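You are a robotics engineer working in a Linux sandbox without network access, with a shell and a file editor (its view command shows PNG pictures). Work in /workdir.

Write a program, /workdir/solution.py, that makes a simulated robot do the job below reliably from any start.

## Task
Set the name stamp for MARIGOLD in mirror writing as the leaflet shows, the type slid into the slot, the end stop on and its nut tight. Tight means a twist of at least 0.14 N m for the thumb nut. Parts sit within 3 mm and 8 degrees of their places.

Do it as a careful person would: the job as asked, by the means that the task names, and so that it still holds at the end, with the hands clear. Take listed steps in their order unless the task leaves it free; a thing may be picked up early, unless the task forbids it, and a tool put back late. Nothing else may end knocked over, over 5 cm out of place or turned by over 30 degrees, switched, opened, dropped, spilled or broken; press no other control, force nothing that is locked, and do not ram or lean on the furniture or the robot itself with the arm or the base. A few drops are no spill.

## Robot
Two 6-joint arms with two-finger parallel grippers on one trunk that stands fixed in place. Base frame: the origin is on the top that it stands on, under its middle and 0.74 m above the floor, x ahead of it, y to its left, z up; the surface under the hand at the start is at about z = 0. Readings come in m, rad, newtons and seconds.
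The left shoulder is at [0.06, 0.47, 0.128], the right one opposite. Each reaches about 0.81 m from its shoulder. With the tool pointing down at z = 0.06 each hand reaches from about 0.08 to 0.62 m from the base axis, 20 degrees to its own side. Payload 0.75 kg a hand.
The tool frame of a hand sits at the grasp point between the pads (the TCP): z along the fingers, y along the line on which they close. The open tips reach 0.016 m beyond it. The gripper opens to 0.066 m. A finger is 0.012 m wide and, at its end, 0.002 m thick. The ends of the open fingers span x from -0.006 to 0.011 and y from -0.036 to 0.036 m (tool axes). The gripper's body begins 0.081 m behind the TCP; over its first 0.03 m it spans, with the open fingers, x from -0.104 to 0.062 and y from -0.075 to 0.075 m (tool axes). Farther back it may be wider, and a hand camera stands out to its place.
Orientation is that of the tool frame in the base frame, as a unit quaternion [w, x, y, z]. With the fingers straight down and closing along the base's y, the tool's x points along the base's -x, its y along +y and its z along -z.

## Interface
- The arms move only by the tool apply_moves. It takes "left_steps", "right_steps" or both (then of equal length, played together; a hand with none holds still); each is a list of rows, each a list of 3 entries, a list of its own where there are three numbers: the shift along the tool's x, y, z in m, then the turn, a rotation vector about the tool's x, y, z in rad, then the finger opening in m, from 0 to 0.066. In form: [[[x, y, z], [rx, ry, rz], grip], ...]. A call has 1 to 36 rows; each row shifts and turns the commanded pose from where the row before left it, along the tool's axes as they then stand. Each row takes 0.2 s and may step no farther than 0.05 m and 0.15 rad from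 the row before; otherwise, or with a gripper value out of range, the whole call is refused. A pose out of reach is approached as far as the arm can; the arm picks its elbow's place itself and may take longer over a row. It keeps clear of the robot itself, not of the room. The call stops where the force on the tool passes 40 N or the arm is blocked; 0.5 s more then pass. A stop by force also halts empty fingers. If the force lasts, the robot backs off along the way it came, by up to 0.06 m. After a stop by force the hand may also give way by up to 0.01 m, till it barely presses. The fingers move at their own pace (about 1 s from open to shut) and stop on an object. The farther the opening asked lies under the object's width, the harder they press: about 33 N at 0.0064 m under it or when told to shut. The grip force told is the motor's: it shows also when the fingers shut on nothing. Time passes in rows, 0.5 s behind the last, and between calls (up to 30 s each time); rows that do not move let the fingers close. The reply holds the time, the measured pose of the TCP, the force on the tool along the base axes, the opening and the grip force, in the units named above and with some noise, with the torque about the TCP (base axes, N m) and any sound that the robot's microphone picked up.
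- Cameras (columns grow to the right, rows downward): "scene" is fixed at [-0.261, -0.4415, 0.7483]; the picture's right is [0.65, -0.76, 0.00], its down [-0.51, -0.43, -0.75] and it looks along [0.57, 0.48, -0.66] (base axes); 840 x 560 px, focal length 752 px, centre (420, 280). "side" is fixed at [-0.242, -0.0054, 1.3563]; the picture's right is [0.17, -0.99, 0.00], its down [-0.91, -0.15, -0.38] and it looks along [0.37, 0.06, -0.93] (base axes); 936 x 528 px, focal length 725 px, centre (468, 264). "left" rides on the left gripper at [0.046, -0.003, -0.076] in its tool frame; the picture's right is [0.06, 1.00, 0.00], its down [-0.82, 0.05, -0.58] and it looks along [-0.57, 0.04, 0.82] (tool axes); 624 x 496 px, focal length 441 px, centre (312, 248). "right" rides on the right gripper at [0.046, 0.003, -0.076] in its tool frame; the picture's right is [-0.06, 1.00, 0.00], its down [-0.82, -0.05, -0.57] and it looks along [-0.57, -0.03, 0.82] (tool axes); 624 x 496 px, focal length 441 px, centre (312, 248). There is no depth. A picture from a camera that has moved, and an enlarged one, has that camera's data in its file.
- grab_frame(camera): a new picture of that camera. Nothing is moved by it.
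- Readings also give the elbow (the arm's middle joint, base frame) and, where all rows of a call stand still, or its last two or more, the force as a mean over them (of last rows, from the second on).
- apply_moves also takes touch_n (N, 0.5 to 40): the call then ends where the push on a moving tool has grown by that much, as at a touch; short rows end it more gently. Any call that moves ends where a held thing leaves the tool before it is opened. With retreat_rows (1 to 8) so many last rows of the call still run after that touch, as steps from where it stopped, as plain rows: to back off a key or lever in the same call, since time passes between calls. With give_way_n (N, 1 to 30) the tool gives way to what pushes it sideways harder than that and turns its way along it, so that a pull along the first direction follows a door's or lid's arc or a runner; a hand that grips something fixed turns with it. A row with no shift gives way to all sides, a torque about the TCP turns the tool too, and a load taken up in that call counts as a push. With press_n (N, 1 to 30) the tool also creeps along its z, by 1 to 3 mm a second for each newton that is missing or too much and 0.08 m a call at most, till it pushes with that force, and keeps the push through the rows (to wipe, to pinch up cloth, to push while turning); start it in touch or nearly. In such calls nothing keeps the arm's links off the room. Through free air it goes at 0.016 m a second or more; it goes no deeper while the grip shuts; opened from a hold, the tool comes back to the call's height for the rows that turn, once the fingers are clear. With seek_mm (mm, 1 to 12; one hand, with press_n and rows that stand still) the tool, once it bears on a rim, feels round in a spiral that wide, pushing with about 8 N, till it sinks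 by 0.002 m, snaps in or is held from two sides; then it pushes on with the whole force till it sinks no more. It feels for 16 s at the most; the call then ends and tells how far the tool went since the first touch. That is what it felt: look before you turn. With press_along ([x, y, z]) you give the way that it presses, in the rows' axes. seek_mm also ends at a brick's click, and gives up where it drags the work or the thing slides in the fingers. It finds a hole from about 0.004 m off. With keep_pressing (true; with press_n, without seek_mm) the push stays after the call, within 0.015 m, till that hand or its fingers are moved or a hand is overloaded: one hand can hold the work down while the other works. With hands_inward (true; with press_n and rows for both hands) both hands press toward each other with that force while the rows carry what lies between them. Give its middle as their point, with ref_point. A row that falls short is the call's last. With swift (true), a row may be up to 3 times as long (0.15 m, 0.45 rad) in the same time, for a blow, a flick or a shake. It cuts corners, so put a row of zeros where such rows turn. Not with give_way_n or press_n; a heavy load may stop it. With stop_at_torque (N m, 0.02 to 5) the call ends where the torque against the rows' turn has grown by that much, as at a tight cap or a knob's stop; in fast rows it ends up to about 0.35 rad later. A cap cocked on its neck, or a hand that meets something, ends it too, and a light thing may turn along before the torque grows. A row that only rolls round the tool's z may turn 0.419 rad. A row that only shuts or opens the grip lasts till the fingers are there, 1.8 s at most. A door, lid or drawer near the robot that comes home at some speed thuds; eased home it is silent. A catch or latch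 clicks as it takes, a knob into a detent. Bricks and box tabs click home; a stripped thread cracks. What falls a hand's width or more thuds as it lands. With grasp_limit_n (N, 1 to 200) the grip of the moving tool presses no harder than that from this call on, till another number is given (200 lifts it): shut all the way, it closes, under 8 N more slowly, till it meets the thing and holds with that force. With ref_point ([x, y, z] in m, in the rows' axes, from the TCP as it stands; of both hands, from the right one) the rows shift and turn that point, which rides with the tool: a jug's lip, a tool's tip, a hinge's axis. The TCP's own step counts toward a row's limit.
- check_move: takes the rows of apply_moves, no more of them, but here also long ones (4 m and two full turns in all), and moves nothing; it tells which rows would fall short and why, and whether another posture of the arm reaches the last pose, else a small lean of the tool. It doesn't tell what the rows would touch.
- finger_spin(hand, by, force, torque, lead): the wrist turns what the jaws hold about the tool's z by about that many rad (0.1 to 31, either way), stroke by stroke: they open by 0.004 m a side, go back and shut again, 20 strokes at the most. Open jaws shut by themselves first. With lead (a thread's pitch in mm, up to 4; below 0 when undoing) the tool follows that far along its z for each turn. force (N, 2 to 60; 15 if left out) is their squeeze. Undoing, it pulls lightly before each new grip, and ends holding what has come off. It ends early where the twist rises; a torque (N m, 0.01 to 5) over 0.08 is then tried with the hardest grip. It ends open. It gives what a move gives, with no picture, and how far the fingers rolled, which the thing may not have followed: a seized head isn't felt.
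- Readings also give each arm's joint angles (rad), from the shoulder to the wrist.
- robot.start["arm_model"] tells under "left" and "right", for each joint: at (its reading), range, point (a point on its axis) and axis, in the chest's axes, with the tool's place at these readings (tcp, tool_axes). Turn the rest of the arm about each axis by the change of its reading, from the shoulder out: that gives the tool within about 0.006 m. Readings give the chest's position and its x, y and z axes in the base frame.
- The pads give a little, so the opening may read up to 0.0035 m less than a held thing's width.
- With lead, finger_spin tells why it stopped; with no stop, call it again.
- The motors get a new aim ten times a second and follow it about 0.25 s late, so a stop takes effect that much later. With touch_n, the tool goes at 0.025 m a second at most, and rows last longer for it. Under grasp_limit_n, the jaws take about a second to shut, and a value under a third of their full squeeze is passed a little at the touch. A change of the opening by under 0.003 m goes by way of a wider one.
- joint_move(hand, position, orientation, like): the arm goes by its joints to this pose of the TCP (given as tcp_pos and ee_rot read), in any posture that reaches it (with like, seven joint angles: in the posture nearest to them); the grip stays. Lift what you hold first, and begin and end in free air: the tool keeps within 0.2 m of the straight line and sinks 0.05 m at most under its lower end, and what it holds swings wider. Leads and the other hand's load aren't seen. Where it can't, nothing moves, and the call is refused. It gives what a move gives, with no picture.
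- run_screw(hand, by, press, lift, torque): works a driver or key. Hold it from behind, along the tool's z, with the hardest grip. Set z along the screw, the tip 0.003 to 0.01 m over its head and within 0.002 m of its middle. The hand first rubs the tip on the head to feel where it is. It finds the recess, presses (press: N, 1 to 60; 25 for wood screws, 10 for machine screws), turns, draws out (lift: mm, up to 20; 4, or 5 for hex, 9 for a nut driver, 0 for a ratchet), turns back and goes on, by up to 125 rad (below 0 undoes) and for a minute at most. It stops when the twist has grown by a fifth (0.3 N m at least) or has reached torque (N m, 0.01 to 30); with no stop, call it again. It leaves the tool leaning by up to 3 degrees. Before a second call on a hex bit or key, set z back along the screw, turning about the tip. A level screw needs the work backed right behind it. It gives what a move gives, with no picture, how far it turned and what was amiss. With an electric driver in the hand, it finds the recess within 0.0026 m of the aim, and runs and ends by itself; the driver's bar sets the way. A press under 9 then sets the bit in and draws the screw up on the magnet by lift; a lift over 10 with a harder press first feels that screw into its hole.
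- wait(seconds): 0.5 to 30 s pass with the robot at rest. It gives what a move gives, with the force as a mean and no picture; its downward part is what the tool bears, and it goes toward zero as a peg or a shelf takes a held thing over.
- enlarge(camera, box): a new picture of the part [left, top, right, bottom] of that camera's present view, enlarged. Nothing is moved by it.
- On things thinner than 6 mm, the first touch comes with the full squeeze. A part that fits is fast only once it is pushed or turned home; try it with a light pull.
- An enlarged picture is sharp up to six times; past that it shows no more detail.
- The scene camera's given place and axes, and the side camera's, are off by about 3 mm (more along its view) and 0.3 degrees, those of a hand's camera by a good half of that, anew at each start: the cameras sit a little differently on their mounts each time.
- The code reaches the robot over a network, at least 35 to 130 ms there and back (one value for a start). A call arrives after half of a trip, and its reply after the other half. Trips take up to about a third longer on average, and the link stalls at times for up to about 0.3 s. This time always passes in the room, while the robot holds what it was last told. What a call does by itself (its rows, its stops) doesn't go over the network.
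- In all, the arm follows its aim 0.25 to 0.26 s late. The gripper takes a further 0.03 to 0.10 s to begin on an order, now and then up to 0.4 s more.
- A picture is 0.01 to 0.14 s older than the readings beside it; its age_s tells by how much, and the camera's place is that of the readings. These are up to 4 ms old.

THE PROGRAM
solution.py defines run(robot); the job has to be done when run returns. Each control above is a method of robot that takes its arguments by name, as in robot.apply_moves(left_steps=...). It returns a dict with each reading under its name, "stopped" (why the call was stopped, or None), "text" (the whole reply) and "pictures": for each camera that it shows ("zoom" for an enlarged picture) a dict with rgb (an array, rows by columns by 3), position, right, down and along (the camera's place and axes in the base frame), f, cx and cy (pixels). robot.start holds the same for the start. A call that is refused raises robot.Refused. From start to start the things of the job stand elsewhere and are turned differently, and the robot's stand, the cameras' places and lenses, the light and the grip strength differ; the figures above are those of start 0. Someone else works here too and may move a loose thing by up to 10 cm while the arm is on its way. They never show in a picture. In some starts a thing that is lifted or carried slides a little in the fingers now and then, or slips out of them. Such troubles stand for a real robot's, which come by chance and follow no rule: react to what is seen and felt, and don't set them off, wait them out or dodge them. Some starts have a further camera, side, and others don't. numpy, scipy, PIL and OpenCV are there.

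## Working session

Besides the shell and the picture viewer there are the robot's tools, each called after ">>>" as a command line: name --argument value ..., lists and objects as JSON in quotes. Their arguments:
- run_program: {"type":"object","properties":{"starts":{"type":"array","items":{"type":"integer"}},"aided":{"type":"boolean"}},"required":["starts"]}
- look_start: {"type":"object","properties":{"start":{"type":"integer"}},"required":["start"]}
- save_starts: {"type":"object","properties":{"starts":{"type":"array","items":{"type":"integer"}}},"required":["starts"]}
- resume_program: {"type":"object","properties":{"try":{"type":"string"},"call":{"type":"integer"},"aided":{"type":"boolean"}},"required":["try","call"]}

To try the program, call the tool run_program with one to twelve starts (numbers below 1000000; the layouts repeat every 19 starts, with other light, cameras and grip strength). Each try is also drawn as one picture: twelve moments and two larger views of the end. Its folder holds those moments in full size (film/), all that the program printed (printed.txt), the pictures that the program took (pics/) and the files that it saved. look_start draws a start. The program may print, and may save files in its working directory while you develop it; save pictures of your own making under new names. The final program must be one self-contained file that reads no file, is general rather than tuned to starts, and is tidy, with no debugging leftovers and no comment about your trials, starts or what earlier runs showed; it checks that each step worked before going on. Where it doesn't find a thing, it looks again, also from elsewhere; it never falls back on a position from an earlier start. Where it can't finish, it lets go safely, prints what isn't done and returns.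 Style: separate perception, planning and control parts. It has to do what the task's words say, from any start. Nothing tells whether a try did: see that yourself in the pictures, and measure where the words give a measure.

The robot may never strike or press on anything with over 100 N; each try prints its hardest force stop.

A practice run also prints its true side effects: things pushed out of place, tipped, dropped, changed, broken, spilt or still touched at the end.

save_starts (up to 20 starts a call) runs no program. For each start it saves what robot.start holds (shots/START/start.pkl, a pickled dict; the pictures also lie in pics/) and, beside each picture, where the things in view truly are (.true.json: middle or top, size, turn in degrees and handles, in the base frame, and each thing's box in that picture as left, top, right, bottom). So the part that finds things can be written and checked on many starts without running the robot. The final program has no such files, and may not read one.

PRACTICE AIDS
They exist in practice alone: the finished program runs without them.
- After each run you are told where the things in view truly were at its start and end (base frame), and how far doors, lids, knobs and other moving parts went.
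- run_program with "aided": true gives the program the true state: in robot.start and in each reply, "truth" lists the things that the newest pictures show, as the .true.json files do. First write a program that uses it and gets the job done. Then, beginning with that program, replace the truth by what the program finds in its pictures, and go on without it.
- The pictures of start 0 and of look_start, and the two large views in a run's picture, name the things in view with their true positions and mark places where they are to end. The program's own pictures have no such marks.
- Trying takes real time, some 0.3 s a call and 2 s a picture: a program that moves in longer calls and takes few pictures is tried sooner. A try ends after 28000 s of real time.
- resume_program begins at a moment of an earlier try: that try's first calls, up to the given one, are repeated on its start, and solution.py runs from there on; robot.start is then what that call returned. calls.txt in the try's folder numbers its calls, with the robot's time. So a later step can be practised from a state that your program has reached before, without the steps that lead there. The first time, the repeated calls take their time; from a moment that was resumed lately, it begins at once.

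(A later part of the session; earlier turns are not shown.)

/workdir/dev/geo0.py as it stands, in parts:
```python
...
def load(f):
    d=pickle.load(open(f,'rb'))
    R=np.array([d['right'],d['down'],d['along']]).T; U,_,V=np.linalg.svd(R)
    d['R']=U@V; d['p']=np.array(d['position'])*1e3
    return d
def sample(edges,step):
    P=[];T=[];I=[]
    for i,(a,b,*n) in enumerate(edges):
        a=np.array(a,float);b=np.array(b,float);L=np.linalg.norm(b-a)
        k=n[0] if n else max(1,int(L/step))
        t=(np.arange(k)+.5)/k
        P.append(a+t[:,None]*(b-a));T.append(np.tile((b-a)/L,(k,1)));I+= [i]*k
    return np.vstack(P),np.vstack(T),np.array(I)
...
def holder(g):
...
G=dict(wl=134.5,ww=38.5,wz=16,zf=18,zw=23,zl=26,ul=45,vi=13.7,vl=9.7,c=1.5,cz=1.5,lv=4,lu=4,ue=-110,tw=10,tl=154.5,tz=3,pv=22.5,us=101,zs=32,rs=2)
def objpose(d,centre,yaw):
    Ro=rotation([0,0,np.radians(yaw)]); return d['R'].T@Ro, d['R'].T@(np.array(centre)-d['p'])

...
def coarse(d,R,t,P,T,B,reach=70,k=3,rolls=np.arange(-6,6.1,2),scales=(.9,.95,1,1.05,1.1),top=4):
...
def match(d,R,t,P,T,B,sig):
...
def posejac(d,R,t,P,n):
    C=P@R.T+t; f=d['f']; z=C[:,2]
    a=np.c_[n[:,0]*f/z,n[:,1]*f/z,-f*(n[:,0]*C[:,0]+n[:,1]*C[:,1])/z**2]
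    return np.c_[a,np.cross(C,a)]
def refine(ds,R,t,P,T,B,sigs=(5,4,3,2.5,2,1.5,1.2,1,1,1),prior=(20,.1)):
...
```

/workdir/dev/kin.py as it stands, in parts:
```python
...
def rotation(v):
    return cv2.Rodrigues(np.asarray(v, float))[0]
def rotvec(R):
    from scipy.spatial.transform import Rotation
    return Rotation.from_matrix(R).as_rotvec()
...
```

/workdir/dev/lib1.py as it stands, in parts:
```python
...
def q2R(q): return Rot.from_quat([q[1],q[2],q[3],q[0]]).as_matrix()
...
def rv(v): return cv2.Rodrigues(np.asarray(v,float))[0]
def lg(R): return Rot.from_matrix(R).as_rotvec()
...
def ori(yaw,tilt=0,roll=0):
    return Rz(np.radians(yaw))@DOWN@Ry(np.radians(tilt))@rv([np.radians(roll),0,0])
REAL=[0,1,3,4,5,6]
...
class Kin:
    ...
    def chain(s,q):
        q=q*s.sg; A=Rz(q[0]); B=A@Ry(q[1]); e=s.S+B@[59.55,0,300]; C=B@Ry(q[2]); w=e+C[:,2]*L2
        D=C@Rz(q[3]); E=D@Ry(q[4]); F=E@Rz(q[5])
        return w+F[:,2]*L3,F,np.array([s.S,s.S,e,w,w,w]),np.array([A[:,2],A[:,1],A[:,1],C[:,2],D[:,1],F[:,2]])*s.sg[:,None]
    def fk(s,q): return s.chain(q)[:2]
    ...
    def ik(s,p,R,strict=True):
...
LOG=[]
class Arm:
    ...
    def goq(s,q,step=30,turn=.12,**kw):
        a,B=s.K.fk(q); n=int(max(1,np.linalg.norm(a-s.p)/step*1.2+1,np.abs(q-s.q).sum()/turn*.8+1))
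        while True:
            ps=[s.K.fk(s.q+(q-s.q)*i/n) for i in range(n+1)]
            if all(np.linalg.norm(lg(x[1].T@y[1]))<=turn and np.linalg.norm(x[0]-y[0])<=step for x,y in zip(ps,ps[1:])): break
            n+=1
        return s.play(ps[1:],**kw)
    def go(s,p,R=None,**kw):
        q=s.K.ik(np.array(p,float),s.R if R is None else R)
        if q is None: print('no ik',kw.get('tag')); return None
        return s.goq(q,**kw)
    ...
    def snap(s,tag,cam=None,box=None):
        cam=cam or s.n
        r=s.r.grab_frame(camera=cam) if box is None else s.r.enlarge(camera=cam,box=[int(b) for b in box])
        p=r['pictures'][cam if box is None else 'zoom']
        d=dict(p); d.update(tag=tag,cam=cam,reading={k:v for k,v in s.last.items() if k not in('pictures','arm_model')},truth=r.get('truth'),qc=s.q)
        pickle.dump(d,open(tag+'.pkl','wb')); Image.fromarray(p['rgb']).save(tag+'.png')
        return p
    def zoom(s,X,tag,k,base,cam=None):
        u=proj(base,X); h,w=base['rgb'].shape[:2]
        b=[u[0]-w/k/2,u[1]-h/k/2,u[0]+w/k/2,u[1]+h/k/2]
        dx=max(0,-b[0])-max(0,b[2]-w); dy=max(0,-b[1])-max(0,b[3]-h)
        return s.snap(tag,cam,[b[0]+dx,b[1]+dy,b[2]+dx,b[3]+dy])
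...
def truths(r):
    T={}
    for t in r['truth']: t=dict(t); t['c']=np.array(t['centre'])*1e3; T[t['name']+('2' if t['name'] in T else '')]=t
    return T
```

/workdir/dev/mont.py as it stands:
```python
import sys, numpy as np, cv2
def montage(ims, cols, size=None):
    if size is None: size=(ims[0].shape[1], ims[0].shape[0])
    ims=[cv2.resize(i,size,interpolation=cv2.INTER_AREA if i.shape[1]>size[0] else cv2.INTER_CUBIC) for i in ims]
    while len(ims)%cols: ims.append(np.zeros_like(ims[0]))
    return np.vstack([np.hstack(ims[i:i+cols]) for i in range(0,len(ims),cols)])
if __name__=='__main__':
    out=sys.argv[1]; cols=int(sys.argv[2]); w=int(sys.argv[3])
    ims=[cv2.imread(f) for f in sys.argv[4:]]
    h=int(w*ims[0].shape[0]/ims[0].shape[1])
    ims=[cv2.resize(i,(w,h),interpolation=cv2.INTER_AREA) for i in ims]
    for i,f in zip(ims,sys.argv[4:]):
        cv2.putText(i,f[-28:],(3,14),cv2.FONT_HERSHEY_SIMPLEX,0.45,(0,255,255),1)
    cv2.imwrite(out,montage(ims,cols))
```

```bash
cd /workdir; cat > tmp/t4.py <<'EOF'
import sys,time,glob; sys.path.insert(0,'dev')
from geo0 import *; from mont import montage
np.set_printoptions(precision=1,suppress=True,linewidth=200)
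for l in pickle.load(open('runs/005_start0/log.pkl','rb')):
    if l['reading']['stopped']: print(l['reading']['left_elbow'],l['reading']['left_joint angles'],l['reading']['left_wrist_force'])
G.update({'wl': 135, 'ww': 40, 'wz': 17.6, 'zf': 20, 'zw': 25.4, 'zl': 28.6, 'ul': 46.2, 'vi': 13.45, 'vl': 9.5, 'c': 1.5, 'cz': 1.5, 'lv': 3.5, 'lu': 4.8, 'ue': -110.3, 'tw': 11.5, 'tl': 156.5, 'tz': 3.3, 'pv': 22.4, 'us': 103.1, 'zs': 31.6, 'rs': 2.1})
E,B=holder(G); P,T,I=sample(E,2); Pc,Tc,_=sample(E,6)
sets=[]
for run in('005_start0','005_start17'):
  for f in sorted(glob.glob(f'runs/{run}/left??.pkl')+glob.glob(f'runs/{run}/right??.pkl')):
    d=load(f); R0,t0=objpose(d,(335,20,0),-90)
    best=max((refine([d],R,t,P,T,B) for _,R,t in coarse(d,R0,t0,Pc,Tc,B,top=3)),key=lambda r:r[2])
    sets.append([[d],best[0],best[1],f])
keys=list(G)
def fixed(E,ref): return [(e[0],e[1],k) for e,k in zip(E,ref)]
for sig in(1.2,1.2,1,1,1,1,1,1):
    E,B=holder(G); P,T,I=sample(E,2); cnt=np.bincount(I); dP=[]
    for k in keys:
        g2=dict(G); g2[k]+=0.01; dP.append((sample(fixed(holder(g2)[0],cnt),2)[0]-P)/0.01)
    dP=np.array(dP); nk=len(keys); N=nk+6*len(sets); H=np.eye(N)*1e-2; H[:nk,:nk]+=np.eye(nk)*3; b=np.zeros(N)
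    for i,(ds,R,t,f) in enumerate(sets):
        for d in ds:
            ok,uv,n,e,w=match(d,R,t,P,T,B,sig); Jp=posejac(d,R,t,P[ok],n)
            J=np.c_[np.einsum('kni,ni->nk',dP[:,ok]@R.T,Jp[:,:3]),Jp]; ix=np.r_[:nk,nk+6*i:nk+6*i+6]
            H[np.ix_(ix,ix)]+=J.T@(J*w[:,None]); b[ix]+=J.T@(w*e)
    x=np.linalg.solve(H,b)*1.5
    for j,k in enumerate(keys): G[k]+=x[j]
    for i,s in enumerate(sets):
        y=x[nk+6*i:nk+6*i+6]; Q=rotation(y[3:]); s[1]=Q@s[1]; s[2]=Q@s[2]+y[:3]
print({k:round(float(v),2) for k,v in G.items()})
out=[]
for ds,R,t,f in sets:
    d=ds[0]; R,t,sc,H=refine(ds,R,t,P,T,B,(1,1,1),prior=(1e3,10))
    Ro=rotation([0,0,-np.pi/2]); Rc=Ro@R.T; pc=np.array([335,20,0])-Rc@t
    out.append(dict(f=f,Rc=Rc,pc=pc,R0=d['R'],p0=d['p'],sc=sc,H=H,reading=d['reading'],cam=d['cam'],qc=d['qc']))
    if len(out)%4==0: print(f[-18:],round(sc,2),pc-d['p'],np.degrees(rotvec(Rc@d['R'].T)))
print(sorted(round(o['sc'],2) for o in out)[:10])
pickle.dump(out,open('tmp/calib.pkl','wb'))
EOF
python3 tmp/t4.py
```

```text
[0.0322, 0.574, 0.414] [1.307, -0.557, 0.0, 2.52, -0.096, 1.077, 0.354] [1.9, -4.9, -2.3]
[0.037, 0.5753, 0.414] [1.351, -0.557, 0.0, 2.513, -0.103, 1.094, 0.407] [0.3, -3.0, 2.2]
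{'wl': 134.85, 'ww': 39.82, 'wz': 16.95, 'zf': 19.33, 'zw': 24.54, 'zl': 27.85, 'ul': 46.43, 'vi': 13.48, 'vl': 9.5, 'c': 1.31, 'cz': 1.45, 'lv': 3.41, 'lu': 4.87, 'ue': -110.27, 'tw': 11.54, 'tl': 156.46, 'tz': 2.58, 'pv': 22.48, 'us': 103.12, 'zs': 30.78, 'rs': 2.04}
_start0/left03.pkl 0.84 [ 0.6  3.3 -1.7] [-1.7  1.3  2.2]
_start0/left07.pkl 0.3 [-25.9  22.5  32.8] [-7.3 -4.8  0.5]
_start0/left11.pkl 0.9 [1.1 1.6 0.5] [-1.3  2.   2.4]
_start0/left15.pkl 0.83 [-3.7  5.5 -3.2] [-1.9  1.9  3.9]
_start0/left19.pkl 0.64 [-2.1  0.7  1.4] [-1.4  2.6  3.4]
_start0/left23.pkl 0.54 [-4.3  2.1 -1.2] [-1.7  2.4  3.3]
start0/right01.pkl 0.76 [ 1.4  1.3 -3.6] [-1.5 -1.8  0.9]
start0/right05.pkl 0.89 [ 1.2  1.1 -3.8] [-1.8 -1.3  0.6]
start0/right09.pkl 0.66 [ 3.3  3.  -1.4] [-1.8 -0.2  0.4]
start0/right13.pkl 0.92 [ 1.2  2.  -4.9] [-1.7 -1.3  0.9]
start0/right17.pkl 0.65 [ 0.3  0.8 -3.6] [-1.9 -1.2  1.2]
start0/right21.pkl 0.87 [ 1.6  2.7 -4.4] [-1.5 -1.6  0.2]
start0/right25.pkl 0.76 [-0.   1.6 -3.8] [-1.8 -1.3  0.9]
start17/left03.pkl 0.84 [-7.4 -4.2 -2.8] [-1.7  2.7 -3.8]
start17/left07.pkl 0.68 [-0.7 -3.7 -4.7] [-2.8  1.6 -3.9]
start17/left11.pkl 0.91 [-6.2 -4.1  0.3] [-2.1  1.9 -3.6]
start17/left15.pkl 0.76 [-2.1 -1.4 -1. ] [-2.1 -0.3 -2.3]
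start17/left19.pkl 0.69 [-3.2 -0.2 -0.5] [-2.7 -0.1 -2.6]
start17/left23.pkl 0.68 [-5.9  0.  -1.3] [-1.4  1.  -3.1]
tart17/right01.pkl 0.72 [-0.7 -2.1  0.6] [0.7 1.2 1. ]
tart17/right05.pkl 0.84 [-2.4 -2.7  1.5] [ 1.2 -0.1  0.7]
tart17/right09.pkl 0.64 [1.4 0.5 1.2] [0.9 1.  0.9]
tart17/right13.pkl 0.86 [ 0.1 -3.   1.6] [1.2 0.6 0.9]
tart17/right17.pkl 0.67 [-0.3 -1.9  1. ] [1.1 0.3 0.6]
tart17/right21.pkl 0.8 [ 0.  -1.9  2.2] [0.7 1.1 1.3]
tart17/right25.pkl 0.71 [ 0.2 -2.4  0.7] [1.4 0.7 0.8]
[np.float64(0.3), np.float64(0.54), np.float64(0.57), np.float64(0.61), np.float64(0.63), np.float64(0.63), np.float64(0.63), np.float64(0.64), np.float64(0.64), np.float64(0.64)]
```

```bash
cd /workdir; cat > tmp/t5.py <<'EOF'
import sys,time,glob; sys.path.insert(0,'dev')
from lib1 import *
from scipy.optimize import least_squares
np.set_printoptions(precision=1,suppress=True,linewidth=200)
D=pickle.load(open('tmp/calib.pkl','rb'))
def grav(K,q):
    p,R,pts,ax=K.chain(q); g=np.array([0,0,-1.])
    ms=[(0.8,(pts[1]+pts[2])/2,1),(0.7,(pts[2]+pts[3])/2,3),(0.9,pts[3]+R[:,2]*80,5)]
    return np.array([sum(m*9.81*ax[j]@np.cross(c-pts[j],g) for m,c,k in ms if j<=k) for j in range(6)])/1e3
for run in('start0','start17'):
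  for side in('right','left'):
    K=Kin(side); S=[d for d in D if run+'/' in d['f'] and d['cam']==side]
    for i,d in enumerate(S):
        r=d['reading']; p=np.array(r[side+'_tcp_pos'])*1e3; R=q2R(r[side+'_ee_rot'])
        if i==0: Ms=[]
        Ms.append((R.T@d['R0'],R.T@(d['p0']-p)))
    MR=Rot.from_matrix([m[0] for m in Ms]).mean().as_matrix(); Mt=np.mean([m[1] for m in Ms],0)
    print(run,side,'mount',np.round(Mt,2).tolist(),np.round(lg(MR),4).tolist(),np.std([m[1] for m in Ms],0),np.std([lg(m[0].T@MR) for m in Ms],0)*1e3)
    for i,d in enumerate(S):
        R=d['R0']@MR.T; d['q']=K.ik(d['p0']-R@Mt,R,False); d['tau']=grav(K,d['q'])
        d['dir']=np.sign(d['q']-S[i-1]['q']) if i else np.zeros(6)
    S=[d for d in S[1:] if d['sc']>0.55]
    for mode in(0,1,2,3):
        def res(x,raw=False):
            out=[]
            for d in S:
                q=d['q']+x[:6]+(mode>=1)*x[12:18]*d['tau']+(mode>=2)*x[18:24]*d['dir']+(mode>=3)*x[24:30]*np.sign(d['tau'])
                p,R=K.fk(q); Rc=R@MR@rv(x[9:12]); pc=p+R@(Mt+x[6:9]*1e3)
                out.append(np.r_[(d['pc']+d['Rc'][:,2]*180)-(pc+Rc[:,2]*180),lg(d['Rc']@Rc.T)*200])
            if raw: return np.array(out)
            return np.r_[np.ravel(out),x[6:9]/0.002,x[9:12]/0.003,x[12:30]/0.02,x[:6]/0.05]
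        x=least_squares(res,np.zeros(30),loss='soft_l1').x; r=res(x,True)
        print(' mode',mode,'rms pos',r[:,:3].std(0),'deg',np.round(np.degrees(r[:,3:].std(0)/200),2).tolist(),'off',x[:6]*1e3,'cam',x[6:12]*1e3)
        if mode: print('      compl',x[12:18]*1e3,'dir',x[18:24]*1e3,'sgn',x[24:30]*1e3)
EOF
python3 tmp/t5.py
```

```text
start0 right mount [46.48, 2.23, -75.58] [-0.4686, -0.4977, 1.573] [0.8 0.8 0.3] [0.9 0.9 0.7]
 mode 0 rms pos [0.5 0.8 0.9] deg [0.1, 0.25, 0.07] off [  8.   11.9  -8.6 -36.4   9.6  -2.1] cam [ 0.4  1.3  0.2  0.4  0.1 -0.1]
 mode 1 rms pos [0.4 0.6 0.5] deg [0.12, 0.25, 0.06] off [  7.6  22.8  -6.5 -35.1   8.3  -2.5] cam [ 0.5  1.2 -0.5  0.4  0.  -0.1]
      compl [ -0.   -1.3  -0.7 -13.2   4.1   0. ] dir [0. 0. 0. 0. 0. 0.] sgn [0. 0. 0. 0. 0. 0.]
 mode 2 rms pos [0.5 0.5 0.5] deg [0.11, 0.25, 0.06] off [  7.6  22.8 -13.6 -35.5   8.2  -2.4] cam [ 0.6  1.2 -0.7  0.4  0.2 -0. ]
      compl [ -0.   -1.2   1.3 -12.5   1.4   0. ] dir [-0.6  0.5  1.  -0.1  0.4 -0.8] sgn [0. 0. 0. 0. 0. 0.]
 mode 3 rms pos [0.5 0.5 0.5] deg [0.12, 0.25, 0.06] off [  7.6  19.8 -12.1 -35.6   8.4  -2.1] cam [ 0.6  1.2 -0.6  0.4  0.1 -0. ]
      compl [ -0.   -1.2   1.3 -10.4  -3.    0. ] dir [-0.6  0.6  1.1 -0.   0.4 -0.7] sgn [ 0.   3.  -1.9 -0.3  0.7 -0.5]
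start0 left mount [46.08, -2.78, -76.65] [-0.4901, -0.4612, 1.458] [1.4 1.2 0.4] [1.1 1.1 0.8]
 mode 0 rms pos [0.7 0.7 0.8] deg [0.18, 0.23, 0.07] off [-13.2 -13.4  19.8  43.2  -9.5  37.2] cam [ 0.3  0.7  1.1  2.9 -0.6 -0.6]
 mode 1 rms pos [0.4 0.5 0.3] deg [0.24, 0.23, 0.06] off [-12.6 -25.7  26.   41.3  -6.5  37.9] cam [ 0.2  0.6  2.2  3.5 -0.5 -0.6]
      compl [-0.   1.5 -2.1 19.6  4.9  0. ] dir [0. 0. 0. 0. 0. 0.] sgn [0. 0. 0. 0. 0. 0.]
 mode 2 rms pos [0.5 0.4 0.3] deg [0.23, 0.23, 0.06] off [-12.5 -26.1  28.   41.4  -5.9  37.9] cam [ 0.2  0.6  2.4  3.6 -0.5 -0.6]
      compl [-0.   1.5 -2.7 17.1  6.2  0. ] dir [ 0.5 -0.1 -0.5 -0.  -0.3  0.3] sgn [0. 0. 0. 0. 0. 0.]
 mode 3 rms pos [0.5 0.5 0.3] deg [0.23, 0.22, 0.06] off [-12.5 -22.9  24.6  41.5  -5.9  37.9] cam [ 0.2  0.6  2.5  3.6 -0.5 -0.6]
      compl [ 0.   1.5 -2.8 13.   6.8 -0. ] dir [ 0.5 -0.1 -0.5 -0.1 -0.4  0.3] sgn [-0.  -3.4  3.6  0.6 -0.1  0.1]
start17 right mount [46.22, 3.14, -75.31] [-0.4692, -0.4982, 1.575] [0.7 0.7 0.3] [1.1 1.  1. ]
 mode 0 rms pos [0.5 0.5 0.6] deg [0.16, 0.21, 0.08] off [ -4.7 -10.9  15.2  18.4 -13.7 -21.1] cam [-0.9  0.1 -0.   1.3  3.1  1.6]
 mode 1 rms pos [0.4 0.4 0.3] deg [0.15, 0.23, 0.07] off [ -4.3 -18.3  13.5  17.6 -13.6 -20.7] cam [-1.   0.2  0.2  1.6  3.   1.6]
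      compl [ 0.   0.9  0.7  5.2 -4.   0. ] dir [0. 0. 0. 0. 0. 0.] sgn [0. 0. 0. 0. 0. 0.]
 mode 2 rms pos [0.3 0.4 0.3] deg [0.14, 0.22, 0.09] off [ -4.4 -18.8  18.4  17.8 -13.4 -20.8] cam [-1.1  0.2  0.4  1.5  2.9  1.5]
      compl [ 0.   0.9 -0.6  6.2 -0.9  0. ] dir [ 0.6 -0.3 -0.3  0.6  0.3  0.7] sgn [0. 0. 0. 0. 0. 0.]
 mode 3 rms pos [0.3 0.4 0.3] deg [0.15, 0.22, 0.09] off [ -4.4 -16.2  16.2  17.7 -13.7 -20.8] cam [-1.1  0.3  0.3  1.5  2.9  1.5]
      compl [-0.   0.9 -0.6  9.4  3.  -0. ] dir [ 0.6 -0.4 -0.4  0.7  0.3  0.7] sgn [ 0.  -2.5  2.5 -0.6 -0.7  0. ]
start17 left mount [46.78, -2.53, -76.73] [-0.4902, -0.4623, 1.4605] [1.2 1.3 0.4] [1.1 0.8 0.9]
 mode 0 rms pos [0.8 1.7 1.2] deg [0.39, 0.29, 0.21] off [ -0.7 -14.8  23.   38.5 -45.1 -56.1] cam [ 1.1 -0.3  0.5  0.2  2.7  1.9]
 mode 1 rms pos [0.4 1.6 0.4] deg [0.46, 0.23, 0.22] off [  0.2 -31.6  28.3  35.6 -43.2 -54.8] cam [ 1.  -0.3  1.4  1.3  2.4  1.8]
      compl [ 0.   2.1 -1.5 23.7 -2.5  0. ] dir [0. 0. 0. 0. 0. 0.] sgn [0. 0. 0. 0. 0. 0.]
 mode 2 rms pos [0.5 1.6 0.4] deg [0.46, 0.22, 0.2] off [  0.3 -32.2  31.1  35.9 -42.3 -55. ] cam [ 1.  -0.4  1.8  1.3  2.4  1.8]
      compl [-0.   2.1 -2.4 20.8 -0.2 -0. ] dir [ 0.7 -0.1 -0.5 -0.1 -0.3  0.4] sgn [0. 0. 0. 0. 0. 0.]
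 mode 3 rms pos [0.5 1.6 0.4] deg [0.46, 0.22, 0.2] off [  0.3 -28.3  27.1  36.  -42.2 -55. ] cam [ 1.  -0.4  1.9  1.4  2.5  1.8]
      compl [-0.   2.1 -2.4 13.6  0.6 -0. ] dir [ 0.7 -0.1 -0.5 -0.  -0.3  0.4] sgn [-0.  -4.   3.9  1.1 -0.1  0. ]
```

```bash
cd /workdir; cat > tmp/t6.py <<'EOF'
import sys,time,glob; sys.path.insert(0,'dev')
from lib1 import *
np.set_printoptions(precision=2,suppress=True,linewidth=200)
D=pickle.load(open('tmp/calib.pkl','rb'))
for run in('start0','start17'):
  for side in('right','left'):
    K=Kin(side); S=[d for d in D if run+'/' in d['f'] and d['cam']==side]
    A=[];b=[];e=[]
    for d in S:
        r=d['reading']; p=np.array(r[side+'_tcp_pos'])*1e3; R=q2R(r[side+'_ee_rot'])
        A.append(np.c_[R,np.eye(3)]); b.append(d['p0']-p)
        q=np.array(r[side+'_joint angles'])[REAL]; e.append(np.r_[(K.ik(p,R,False)-q)*1e3,K.fk(q)[0]-p])
    A=np.vstack(A); b=np.concatenate(b); x=np.linalg.lstsq(A,b,rcond=None)[0]
    print(run,side,x,(A@x-b).reshape(-1,3).std(0),'ik-q',np.mean(e,0),np.std(e,0))
    if side=='left' and run=='start0': print((A@x-b).reshape(-1,3)[:12])
for s in range(8):
    st=pickle.load(open(f'shots/{s}/start.pkl','rb'))
    for side in('left','right'):
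        p=np.array(st[side+'_tcp_pos'])*1e3; R=q2R(st[side+'_ee_rot']); c=st['pictures'][side]
        print(s,side,R.T@(c['position']*1e3-p),lg(R.T@np.array([c['right'],c['down'],c['along']]).T)*1e3,c['f'],c['rgb'].shape,c['cx'],c['cy'])
EOF
python3 tmp/t6.py
```

```text
start0 right [ 46.4    2.79 -76.15  -0.26  -1.2   -0.69] [0.16 0.18 0.17] ik-q [ 0.1   0.37 -0.   -0.19 -0.04  0.7  -0.01 -0.02  0.16] [0.67 1.03 1.42 1.16 1.7  1.08 0.32 0.26 0.34]
start0 left [ 46.48  -2.75 -75.78   1.68  -0.75   0.96] [0.13 0.17 0.14] ik-q [ 0.01 -0.19  0.44 -0.15 -0.09  0.64  0.01 -0.06  0.02] [0.59 1.17 1.92 0.97 1.89 1.12 0.28 0.28 0.32]
[[-0.06 -0.18 -0.12]
 [-0.12  0.04  0.  ]
 [-0.23  0.08 -0.04]
 [-0.21  0.24  0.03]
 [ 0.12 -0.08  0.16]
 [ 0.06  0.33 -0.01]
 [-0.1  -0.03 -0.24]
 [-0.06 -0.02  0.04]
 [ 0.31 -0.38  0.02]
 [-0.05 -0.11 -0.09]
 [-0.02  0.12  0.22]
 [-0.2   0.34  0.25]]
start17 right [ 46.39   2.71 -75.93   0.64   0.97  -0.51] [0.13 0.15 0.13] ik-q [ 0.39  0.07  0.01 -0.66 -0.15  1.38  0.04 -0.06  0.03] [0.68 1.41 2.49 1.47 1.98 1.47 0.26 0.21 0.37]
start17 left [ 46.46  -2.77 -76.12  -1.33   1.23   0.63] [0.16 0.18 0.18] ik-q [-0.06  0.12 -0.18  0.07 -0.1   0.8  -0.04  0.02  0.01] [0.7  0.9  1.52 0.87 1.42 1.02 0.29 0.25 0.3 ]
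0 left [ 44.75  -3.29 -76.99] [-490.13 -459.89 1457.17] 441.3 (496, 624, 3) 312.0 248.0
0 right [ 46.65   1.63 -75.45] [-466.59 -498.61 1573.43] 441.3 (496, 624, 3) 312.0 248.0
1 left [ 46.63  -1.04 -76.95] [-489.2  -461.65 1459.88] 441.3 (496, 624, 3) 312.0 248.0
1 right [ 45.05   2.84 -75.38] [-469.16 -497.57 1575.56] 441.3 (496, 624, 3) 312.0 248.0
2 left [ 46.06  -1.81 -76.56] [-489.93 -461.35 1460.21] 441.3 (496, 624, 3) 312.0 248.0
2 right [ 45.35   2.87 -75.79] [-467.78 -498.11 1575.  ] 441.3 (496, 624, 3) 312.0 248.0
3 left [ 45.6   -1.95 -76.56] [-490.24 -460.99 1456.74] 441.3 (496, 624, 3) 312.0 248.0
3 right [ 45.85   2.57 -75.78] [-468.4  -498.43 1573.08] 441.3 (496, 624, 3) 312.0 248.0
4 left [ 46.11  -4.08 -76.69] [-490.32 -463.22 1459.94] 441.3 (496, 624, 3) 312.0 248.0
4 right [ 47.01   2.35 -75.65] [-469.73 -496.85 1575.19] 441.3 (496, 624, 3) 312.0 248.0
5 left [ 45.56  -1.58 -76.56] [-489.91 -461.58 1459.65] 441.3 (496, 624, 3) 312.0 248.0
5 right [ 45.56   2.35 -75.27] [-470.21 -497.49 1576.51] 441.3 (496, 624, 3) 312.0 248.0
6 left [ 47.6   -3.52 -76.86] [-491.24 -460.06 1458.96] 441.3 (496, 624, 3) 312.0 248.0
6 right [ 46.75   3.43 -75.59] [-468.92 -497.36 1574.23] 441.3 (496, 624, 3) 312.0 248.0
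7 left [ 46.34  -4.51 -76.69] [-488.3  -459.8  1457.84] 441.3 (496, 624, 3) 312.0 248.0
7 right [ 47.39   2.62 -75.75] [-466.1  -497.82 1573.75] 441.3 (496, 624, 3) 312.0 248.0
```

```bash
cd /workdir; cat > tmp/t7.py <<'EOF'
import sys; sys.path.insert(0,'dev')
import cv2,numpy as np
from mont import montage
ims=[]
for s in range(8):
  for side in('left','right'):
    im=cv2.imread(f'shots/{s}/pics/000_{side}.png'); im=(255*(im/255.)**.5).astype('u1')
    c=np.hstack([im[135:215,130:190],im[135:215,435:495]]); c=cv2.resize(c,None,fx=4,fy=4,interpolation=cv2.INTER_NEAREST)
    c[::40]=(0,0,255); c[:,::40]=(0,0,255); ims.append(c)
cv2.imwrite('tmp/a.png',montage(ims,4))
EOF
python3 tmp/t7.py;  cd runs/005_start0; python3 /workdir/dev/mont.py /workdir/tmp/b.png 4 480 letter_{l,m,g,e}_type_{a,b}z.png thumb_nut_{a,b}z.png letter_r_type_az.png ../005_start17/letter_r_type_az.png ../005_start17/stop_?z.png
```

```text
(no output)
```

View /workdir/tmp/a.png

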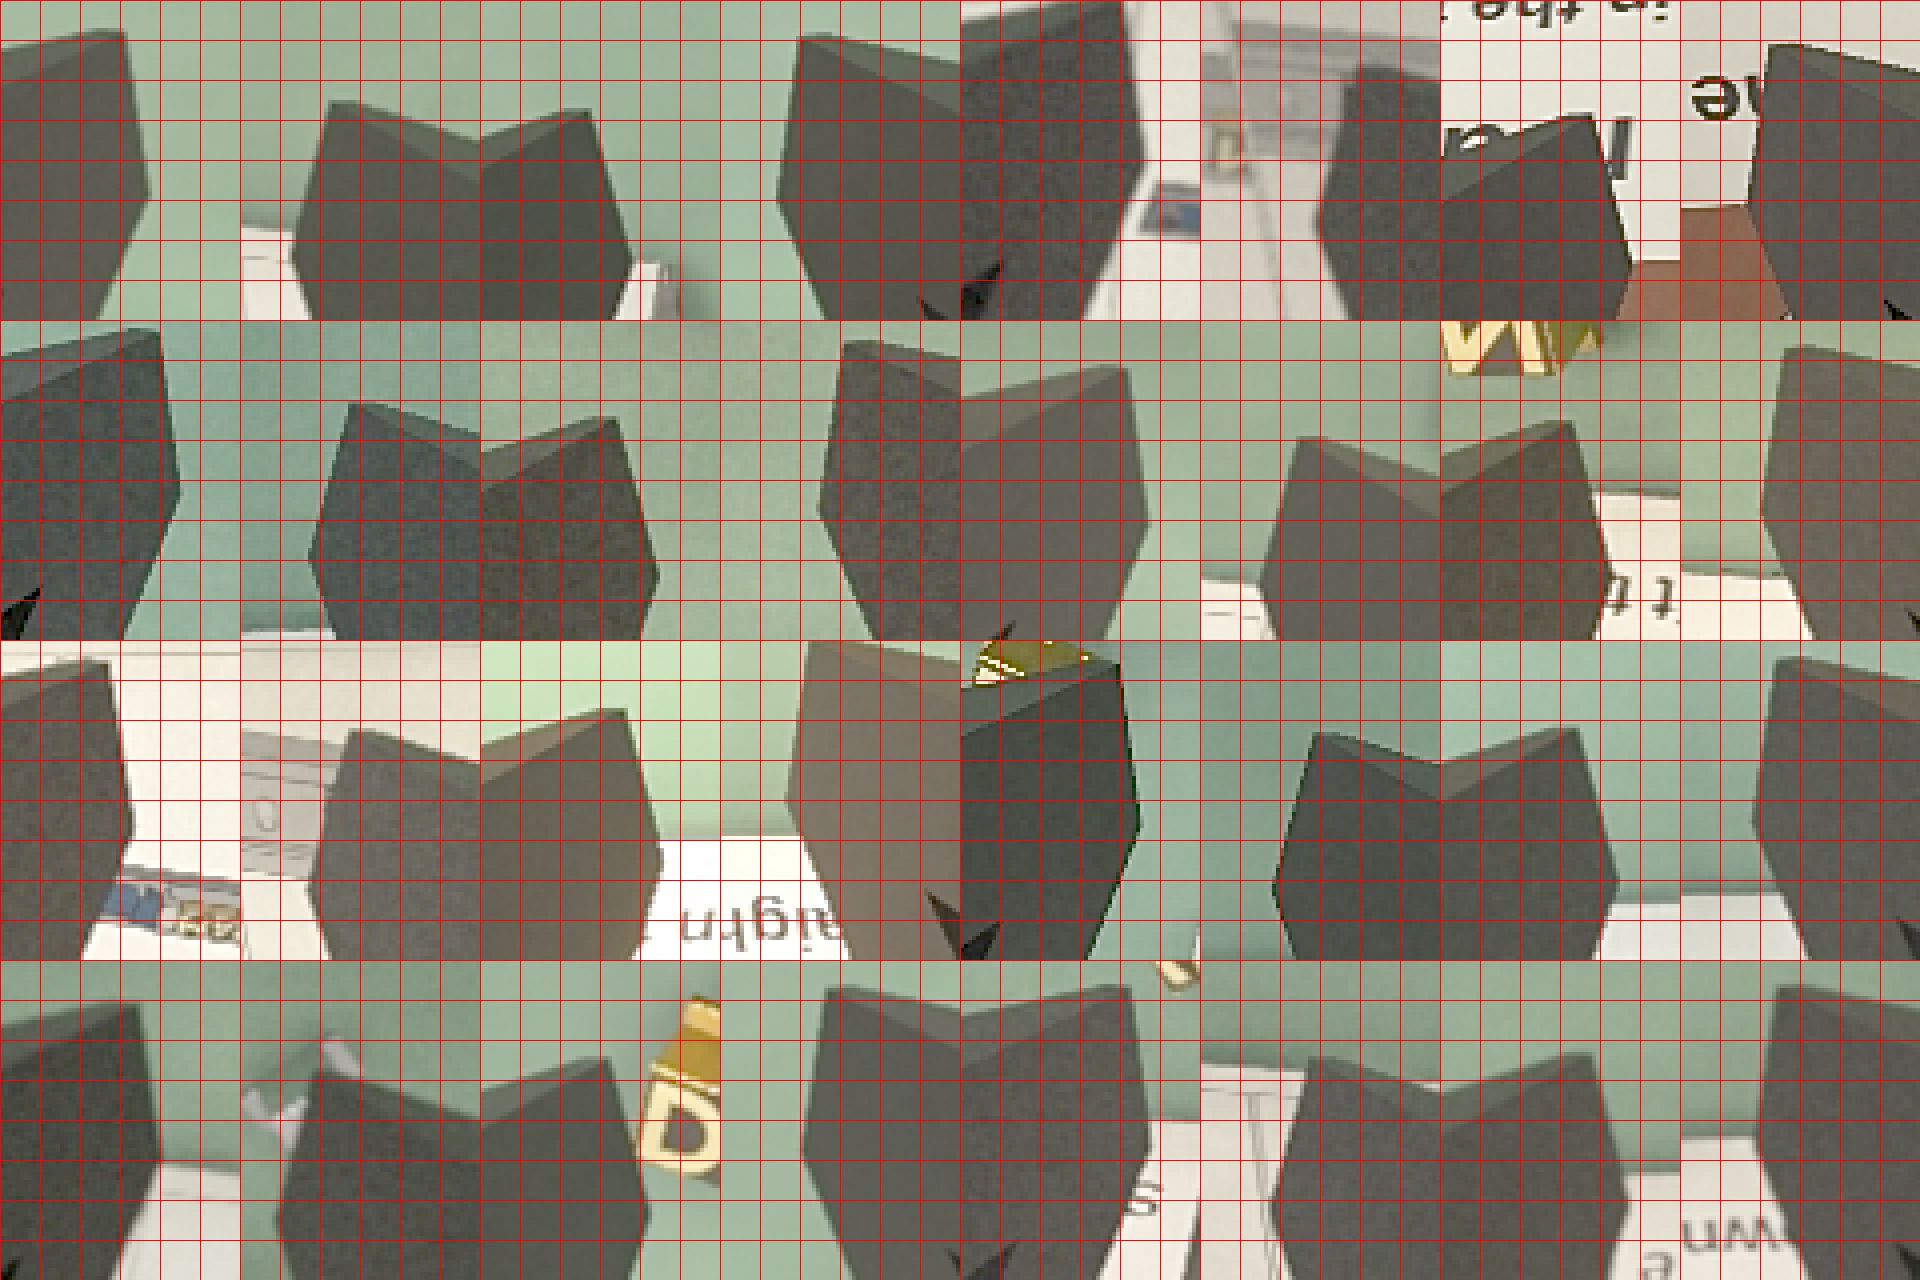

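View /workdir/tmp/b.png

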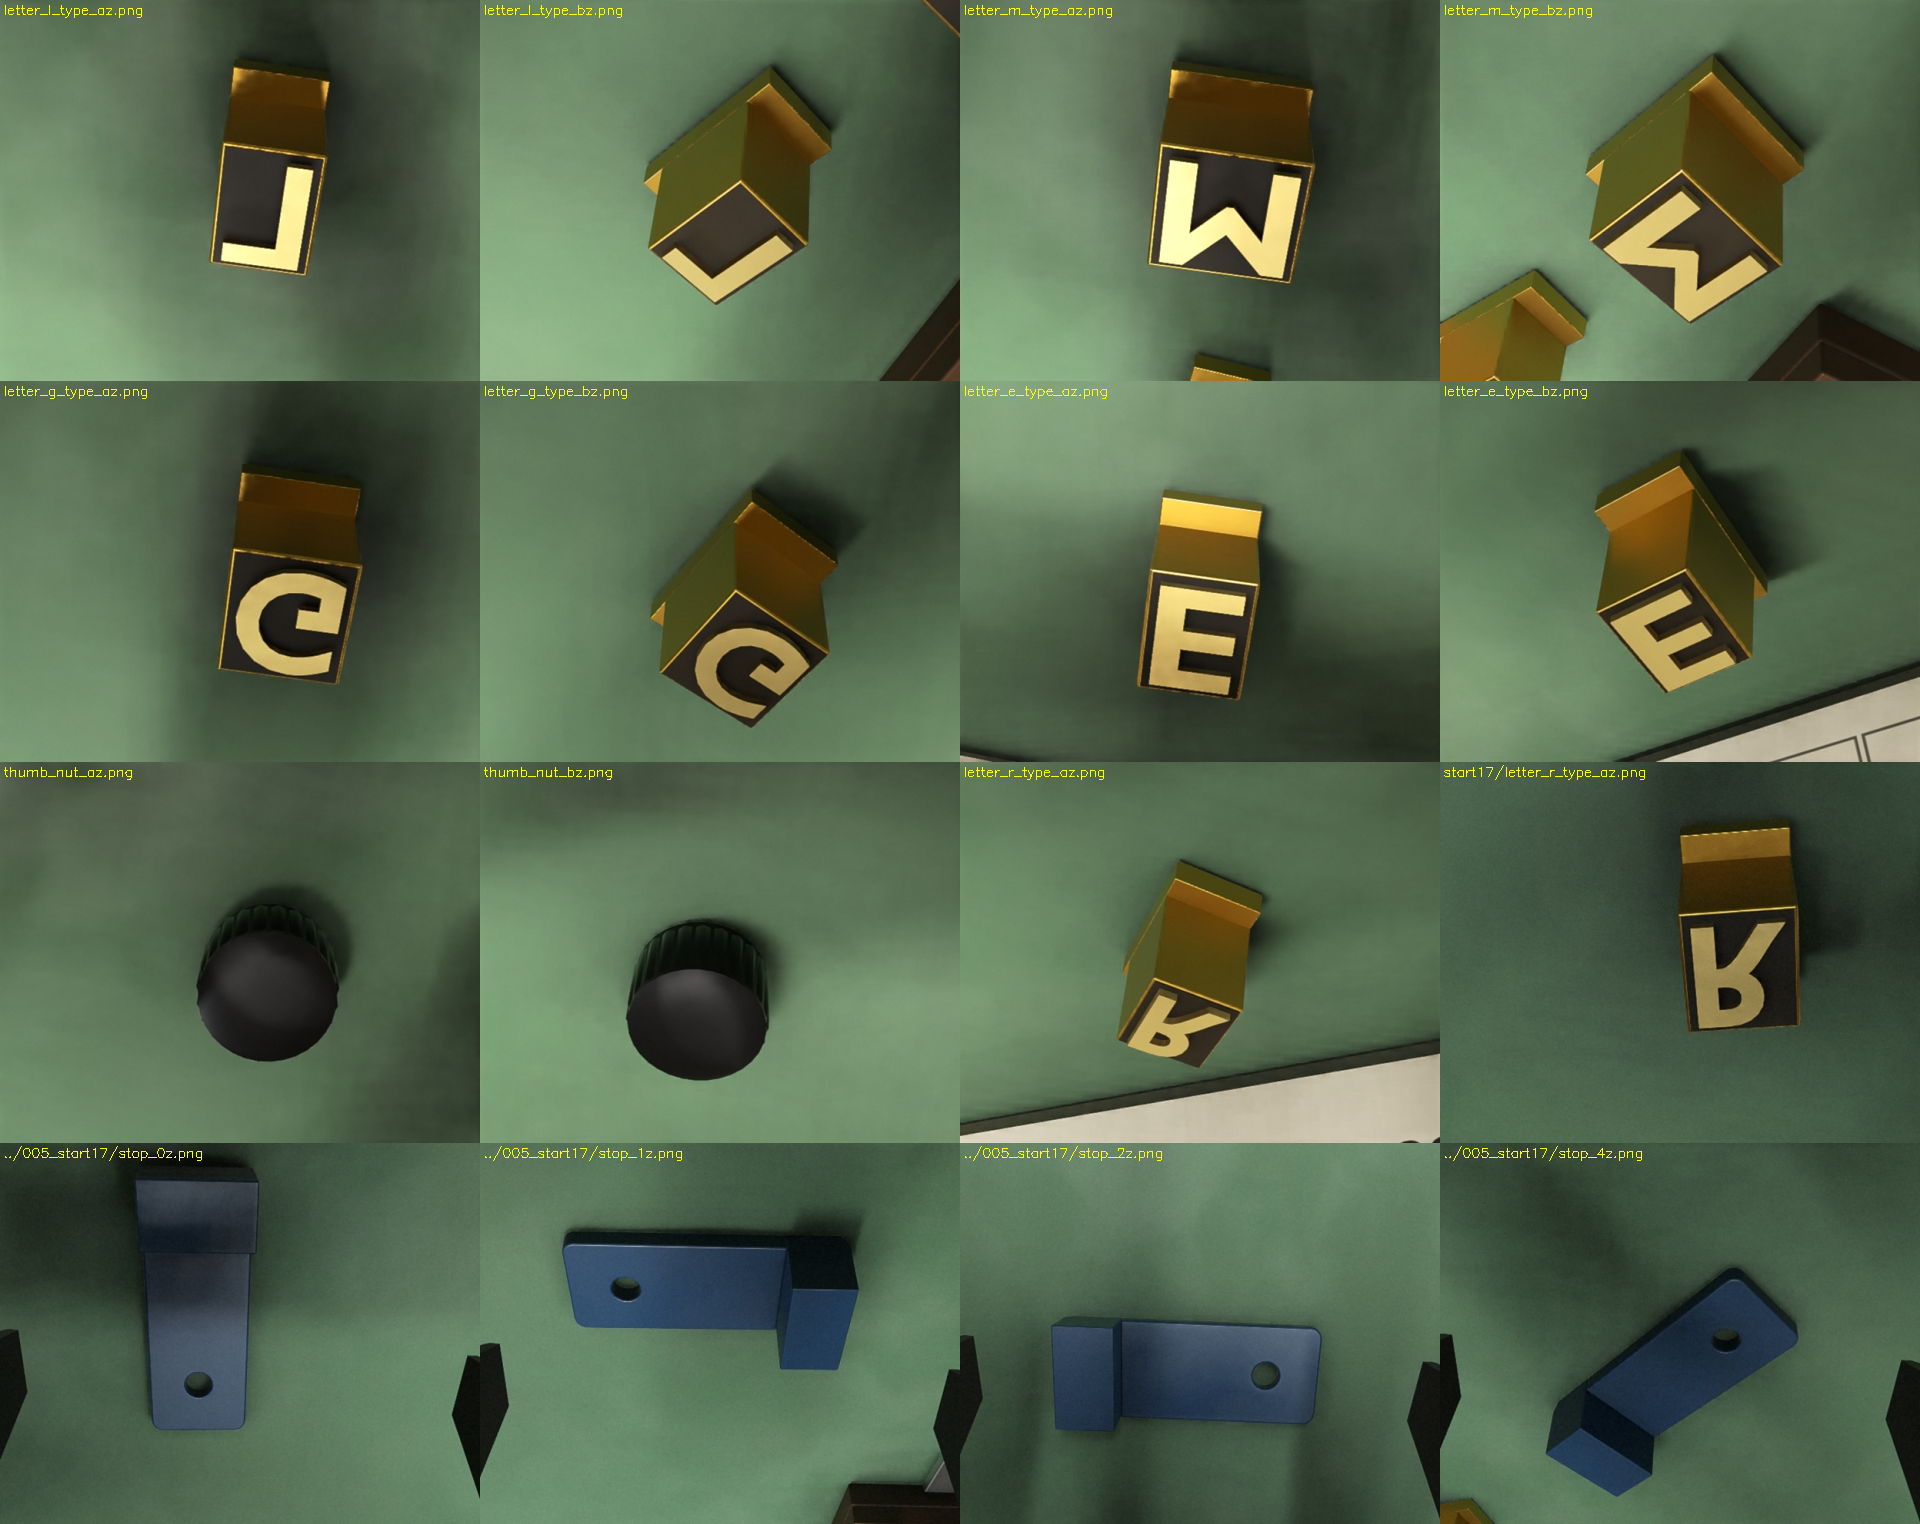

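```bash
cd /workdir; cat dev/lib1.py > solution.py; cat >> solution.py <<'EOF'
def run(robot):
    R=Arm(robot,'right'); L=Arm(robot,'left'); T=truths(robot.start)
    L.go([250,350,220],ori(0))
    R.go([335,-50,90],ori(90),hold=3)
    q0=R.q.copy()
    for sgn,n in((1,14),(-1,20),(1,20)):
        for i in range(n): R.goq(R.q+sgn*np.array([.0015,.003,-.003,.002,.002,.002]))
        for i in range(4): R.goq(R.q,hold=2)
    pickle.dump(LOG,open('log.pkl','wb'))
    R.go([250,-150,120],ori(40),hold=2)
    b=R.snap('sc','scene')
    for g in(66,18,0):
        for y in(40,130):
            R.go([250,-150,120],ori(y),g=g,hold=4); R.zoom([250,-150,160],f'f{g}_{y}',4,b,'scene')
        R.snap(f'own{g}')
    R.go([250,-150,120],ori(0),g=30)
    # clearance from the trunk
    for yaw,tilt in((0,0),(90,0),(-90,0),(180-30,0),(90,-25),(-90,25),(0,25)):
        for (ux,uy) in((1,0),(0,-1),(.7,-.7),(.7,.7)):
            q=R.K.ik(np.array([ux*200,uy*200,25.]),ori(yaw,tilt))
            if q is None: continue
            ps=[R.K.fk(R.q+(q-R.q)*i/12) for i in range(1,13)]+[(np.array([ux*r,uy*r,25.]),ori(yaw,tilt)) for r in range(160,40,-5)]
            rows=[];p,B=R.p,R.R
            for a,C in ps: rows.append([[float(x) for x in B.T@(a-p)/1e3],[float(x) for x in lg(B.T@C)],.03]); p,B=a,C
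            try:
                t=robot.check_move(right_steps=rows)['text']
                import re; m=re.search(r'row (\d+)',t)
                print(yaw,tilt,(ux,uy),m and 160-5*(int(m[1])-13),t[t.find('('):][:170])
            except robot.Refused as e: print(e)
EOF
```

```text
(no output)
```

>>> run_program --starts '[0]' --aided true

```text
start 0: the program ran to its end; ended at 107 s after 109 calls; force stops 0; side effects: none; picture: runs/006_start0/film.png
truly, at the start (base frame, m): blank spacer middle [0.176, -0.006, 0.011], turned -104.0 degrees; letter d type middle [0.152, -0.106, 0.013], turned -126.0 degrees; letter l type middle [0.251, 0.119, 0.013], turned -24.0 degrees; letter o type middle [0.259, -0.099, 0.013], turned 166.0 degrees; letter g type middle [0.136, 0.27, 0.013], turned -177.0 degrees; letter i type middle [0.231, -0.293, 0.013], turned 77.0 degrees; letter r type middle [0.49, 0.054, 0.013], turned -137.0 degrees; letter a type middle [0.225, 0.007, 0.013], turned -72.0 degrees; letter m type middle [0.262, 0.169, 0.013], turned 163.0 degrees; blank spacer middle [0.232, -0.196, 0.011], turned -49.0 degrees; end stop middle [0.106, 0.061, 0.01], turned 135.0 degrees; thumb nut middle [0.184, 0.145, 0.007], turned 27.0 degrees; letter n type middle [0.39, -0.24, 0.013], turned -94.0 degrees; type holder middle [0.335, 0.02, 0.021], turned -90.0 degrees; letter e type middle [0.39, 0.28, 0.013], turned -87.0 degrees; knurled nut middle [0.43, -0.45, 0.005], turned -90.0 degrees
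truly, at the end (base frame, m): blank spacer middle [0.176, -0.006, 0.011], turned -104.0 degrees; letter d type middle [0.152, -0.106, 0.013], turned -126.0 degrees; letter l type middle [0.251, 0.119, 0.013], turned -24.0 degrees; letter o type middle [0.259, -0.099, 0.013], turned 166.0 degrees; letter g type middle [0.136, 0.27, 0.013], turned -177.0 degrees; letter i type middle [0.231, -0.293, 0.013], turned 77.0 degrees; letter r type middle [0.49, 0.054, 0.013], turned -137.0 degrees; letter a type middle [0.225, 0.007, 0.013], turned -72.0 degrees; letter m type middle [0.262, 0.169, 0.013], turned 163.0 degrees; blank spacer middle [0.232, -0.196, 0.011], turned -49.0 degrees; end stop middle [0.106, 0.061, 0.01], turned 135.0 degrees; thumb nut middle [0.184, 0.145, 0.007], turned 27.0 degrees; letter n type middle [0.39, -0.24, 0.013], turned -94.0 degrees; type holder middle [0.335, 0.02, 0.021], turned -90.0 degrees; letter e type middle [0.39, 0.28, 0.013], turned -87.0 degrees; leaflet middle [0.526, 0.329, 0.133], turned -91.0 degrees
st pose from here)
-90 0 (1, 0) 90 (row 27: the arm would meet the robot's body; short by 0.003 m and 0.017 rad; no clear posture reaches the last pose from here)
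-90 0 (0, -1) 80 (row 29: the arm would meet the robot's body; short by 0.003 m and 0.0 rad; no clear posture reaches the last pose from here)
-90 0 (0.7, -0.7) 115 (row 22: joint 6 at its end (1 is at the shoulder); short by 0.006 m and 0.017 rad; no clear posture reaches the last pose from here)
150 0 (1, 0) 70 (row 31: the arm would meet the robot's body; short by 0.005 m and 0.0 rad; no clear posture reaches the last pose from here)
150 0 (0, -1) 85 (row 28: the arm would meet the robot's body; short by 0.005 m and 0.0 rad; no clear posture reaches the last pose from here)
150 0 (0.7, -0.7) 120 (row 21: the arm would meet the robot's body; short by 0.003 m and 0.0 rad; no clear posture reaches the last pose from here)
90 -25 (1, 0) 90 (row 27: the arm would meet the robot's body; short by 0.004 m and 0.0 rad; no clear posture reaches the last pose from here)
90 -25 (0, -1) 65 (row 32: the arm would meet the robot's body; short by 0.005 m and 0.0 rad; no clear posture reaches the last pose from here)
90 -25 (0.7, -0.7) 70 (row 31: the arm would meet the robot's body; short by 0.007 m and 0.0 rad; no clear posture reaches the last pose from here)
90 -25 (0.7, 0.7) 105 (row 24: the arm would meet the robot's body; short by 0.005 m and 0.0 rad; no clear posture reaches the last pose from here)
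-90 25 (1, 0) 90 (row 27: the arm would meet the robot's body; short by 0.004 m and 0.0 rad; no clear posture reaches the last pose from here)
-90 25 (0, -1) 60 (row 33: the arm would meet the robot's body; short by 0.005 m and 0.0 rad; no clear posture reaches the last pose from here)
-90 25 (0.7, -0.7) 85 (row 28: joint 6 at its end (1 is at the shoulder); short by 0.007 m and 0.017 rad; no clear posture reaches the last pose from here)
-90 25 (0.7, 0.7) 110 (row 23: the arm would meet the robot's body; short by 0.005 m and 0.017 rad; no clear posture reaches the last pose from here)
0 25 (1, 0) 55 (row 34: the arm would meet the robot's body; short by 0.005 m and 0.0 rad; no clear posture reaches the last pose from here)
0 25 (0, -1) 90 (row 27: the arm would meet the robot's body; short by 0.005 m and 0.0 rad; no clear posture reaches the last pose from here)
0 25 (0.7, -0.7) 70 (row 31: the arm would meet the robot's body; short by 0.005 m and 0.0 rad; no clear posture reaches the last pose from here)
```

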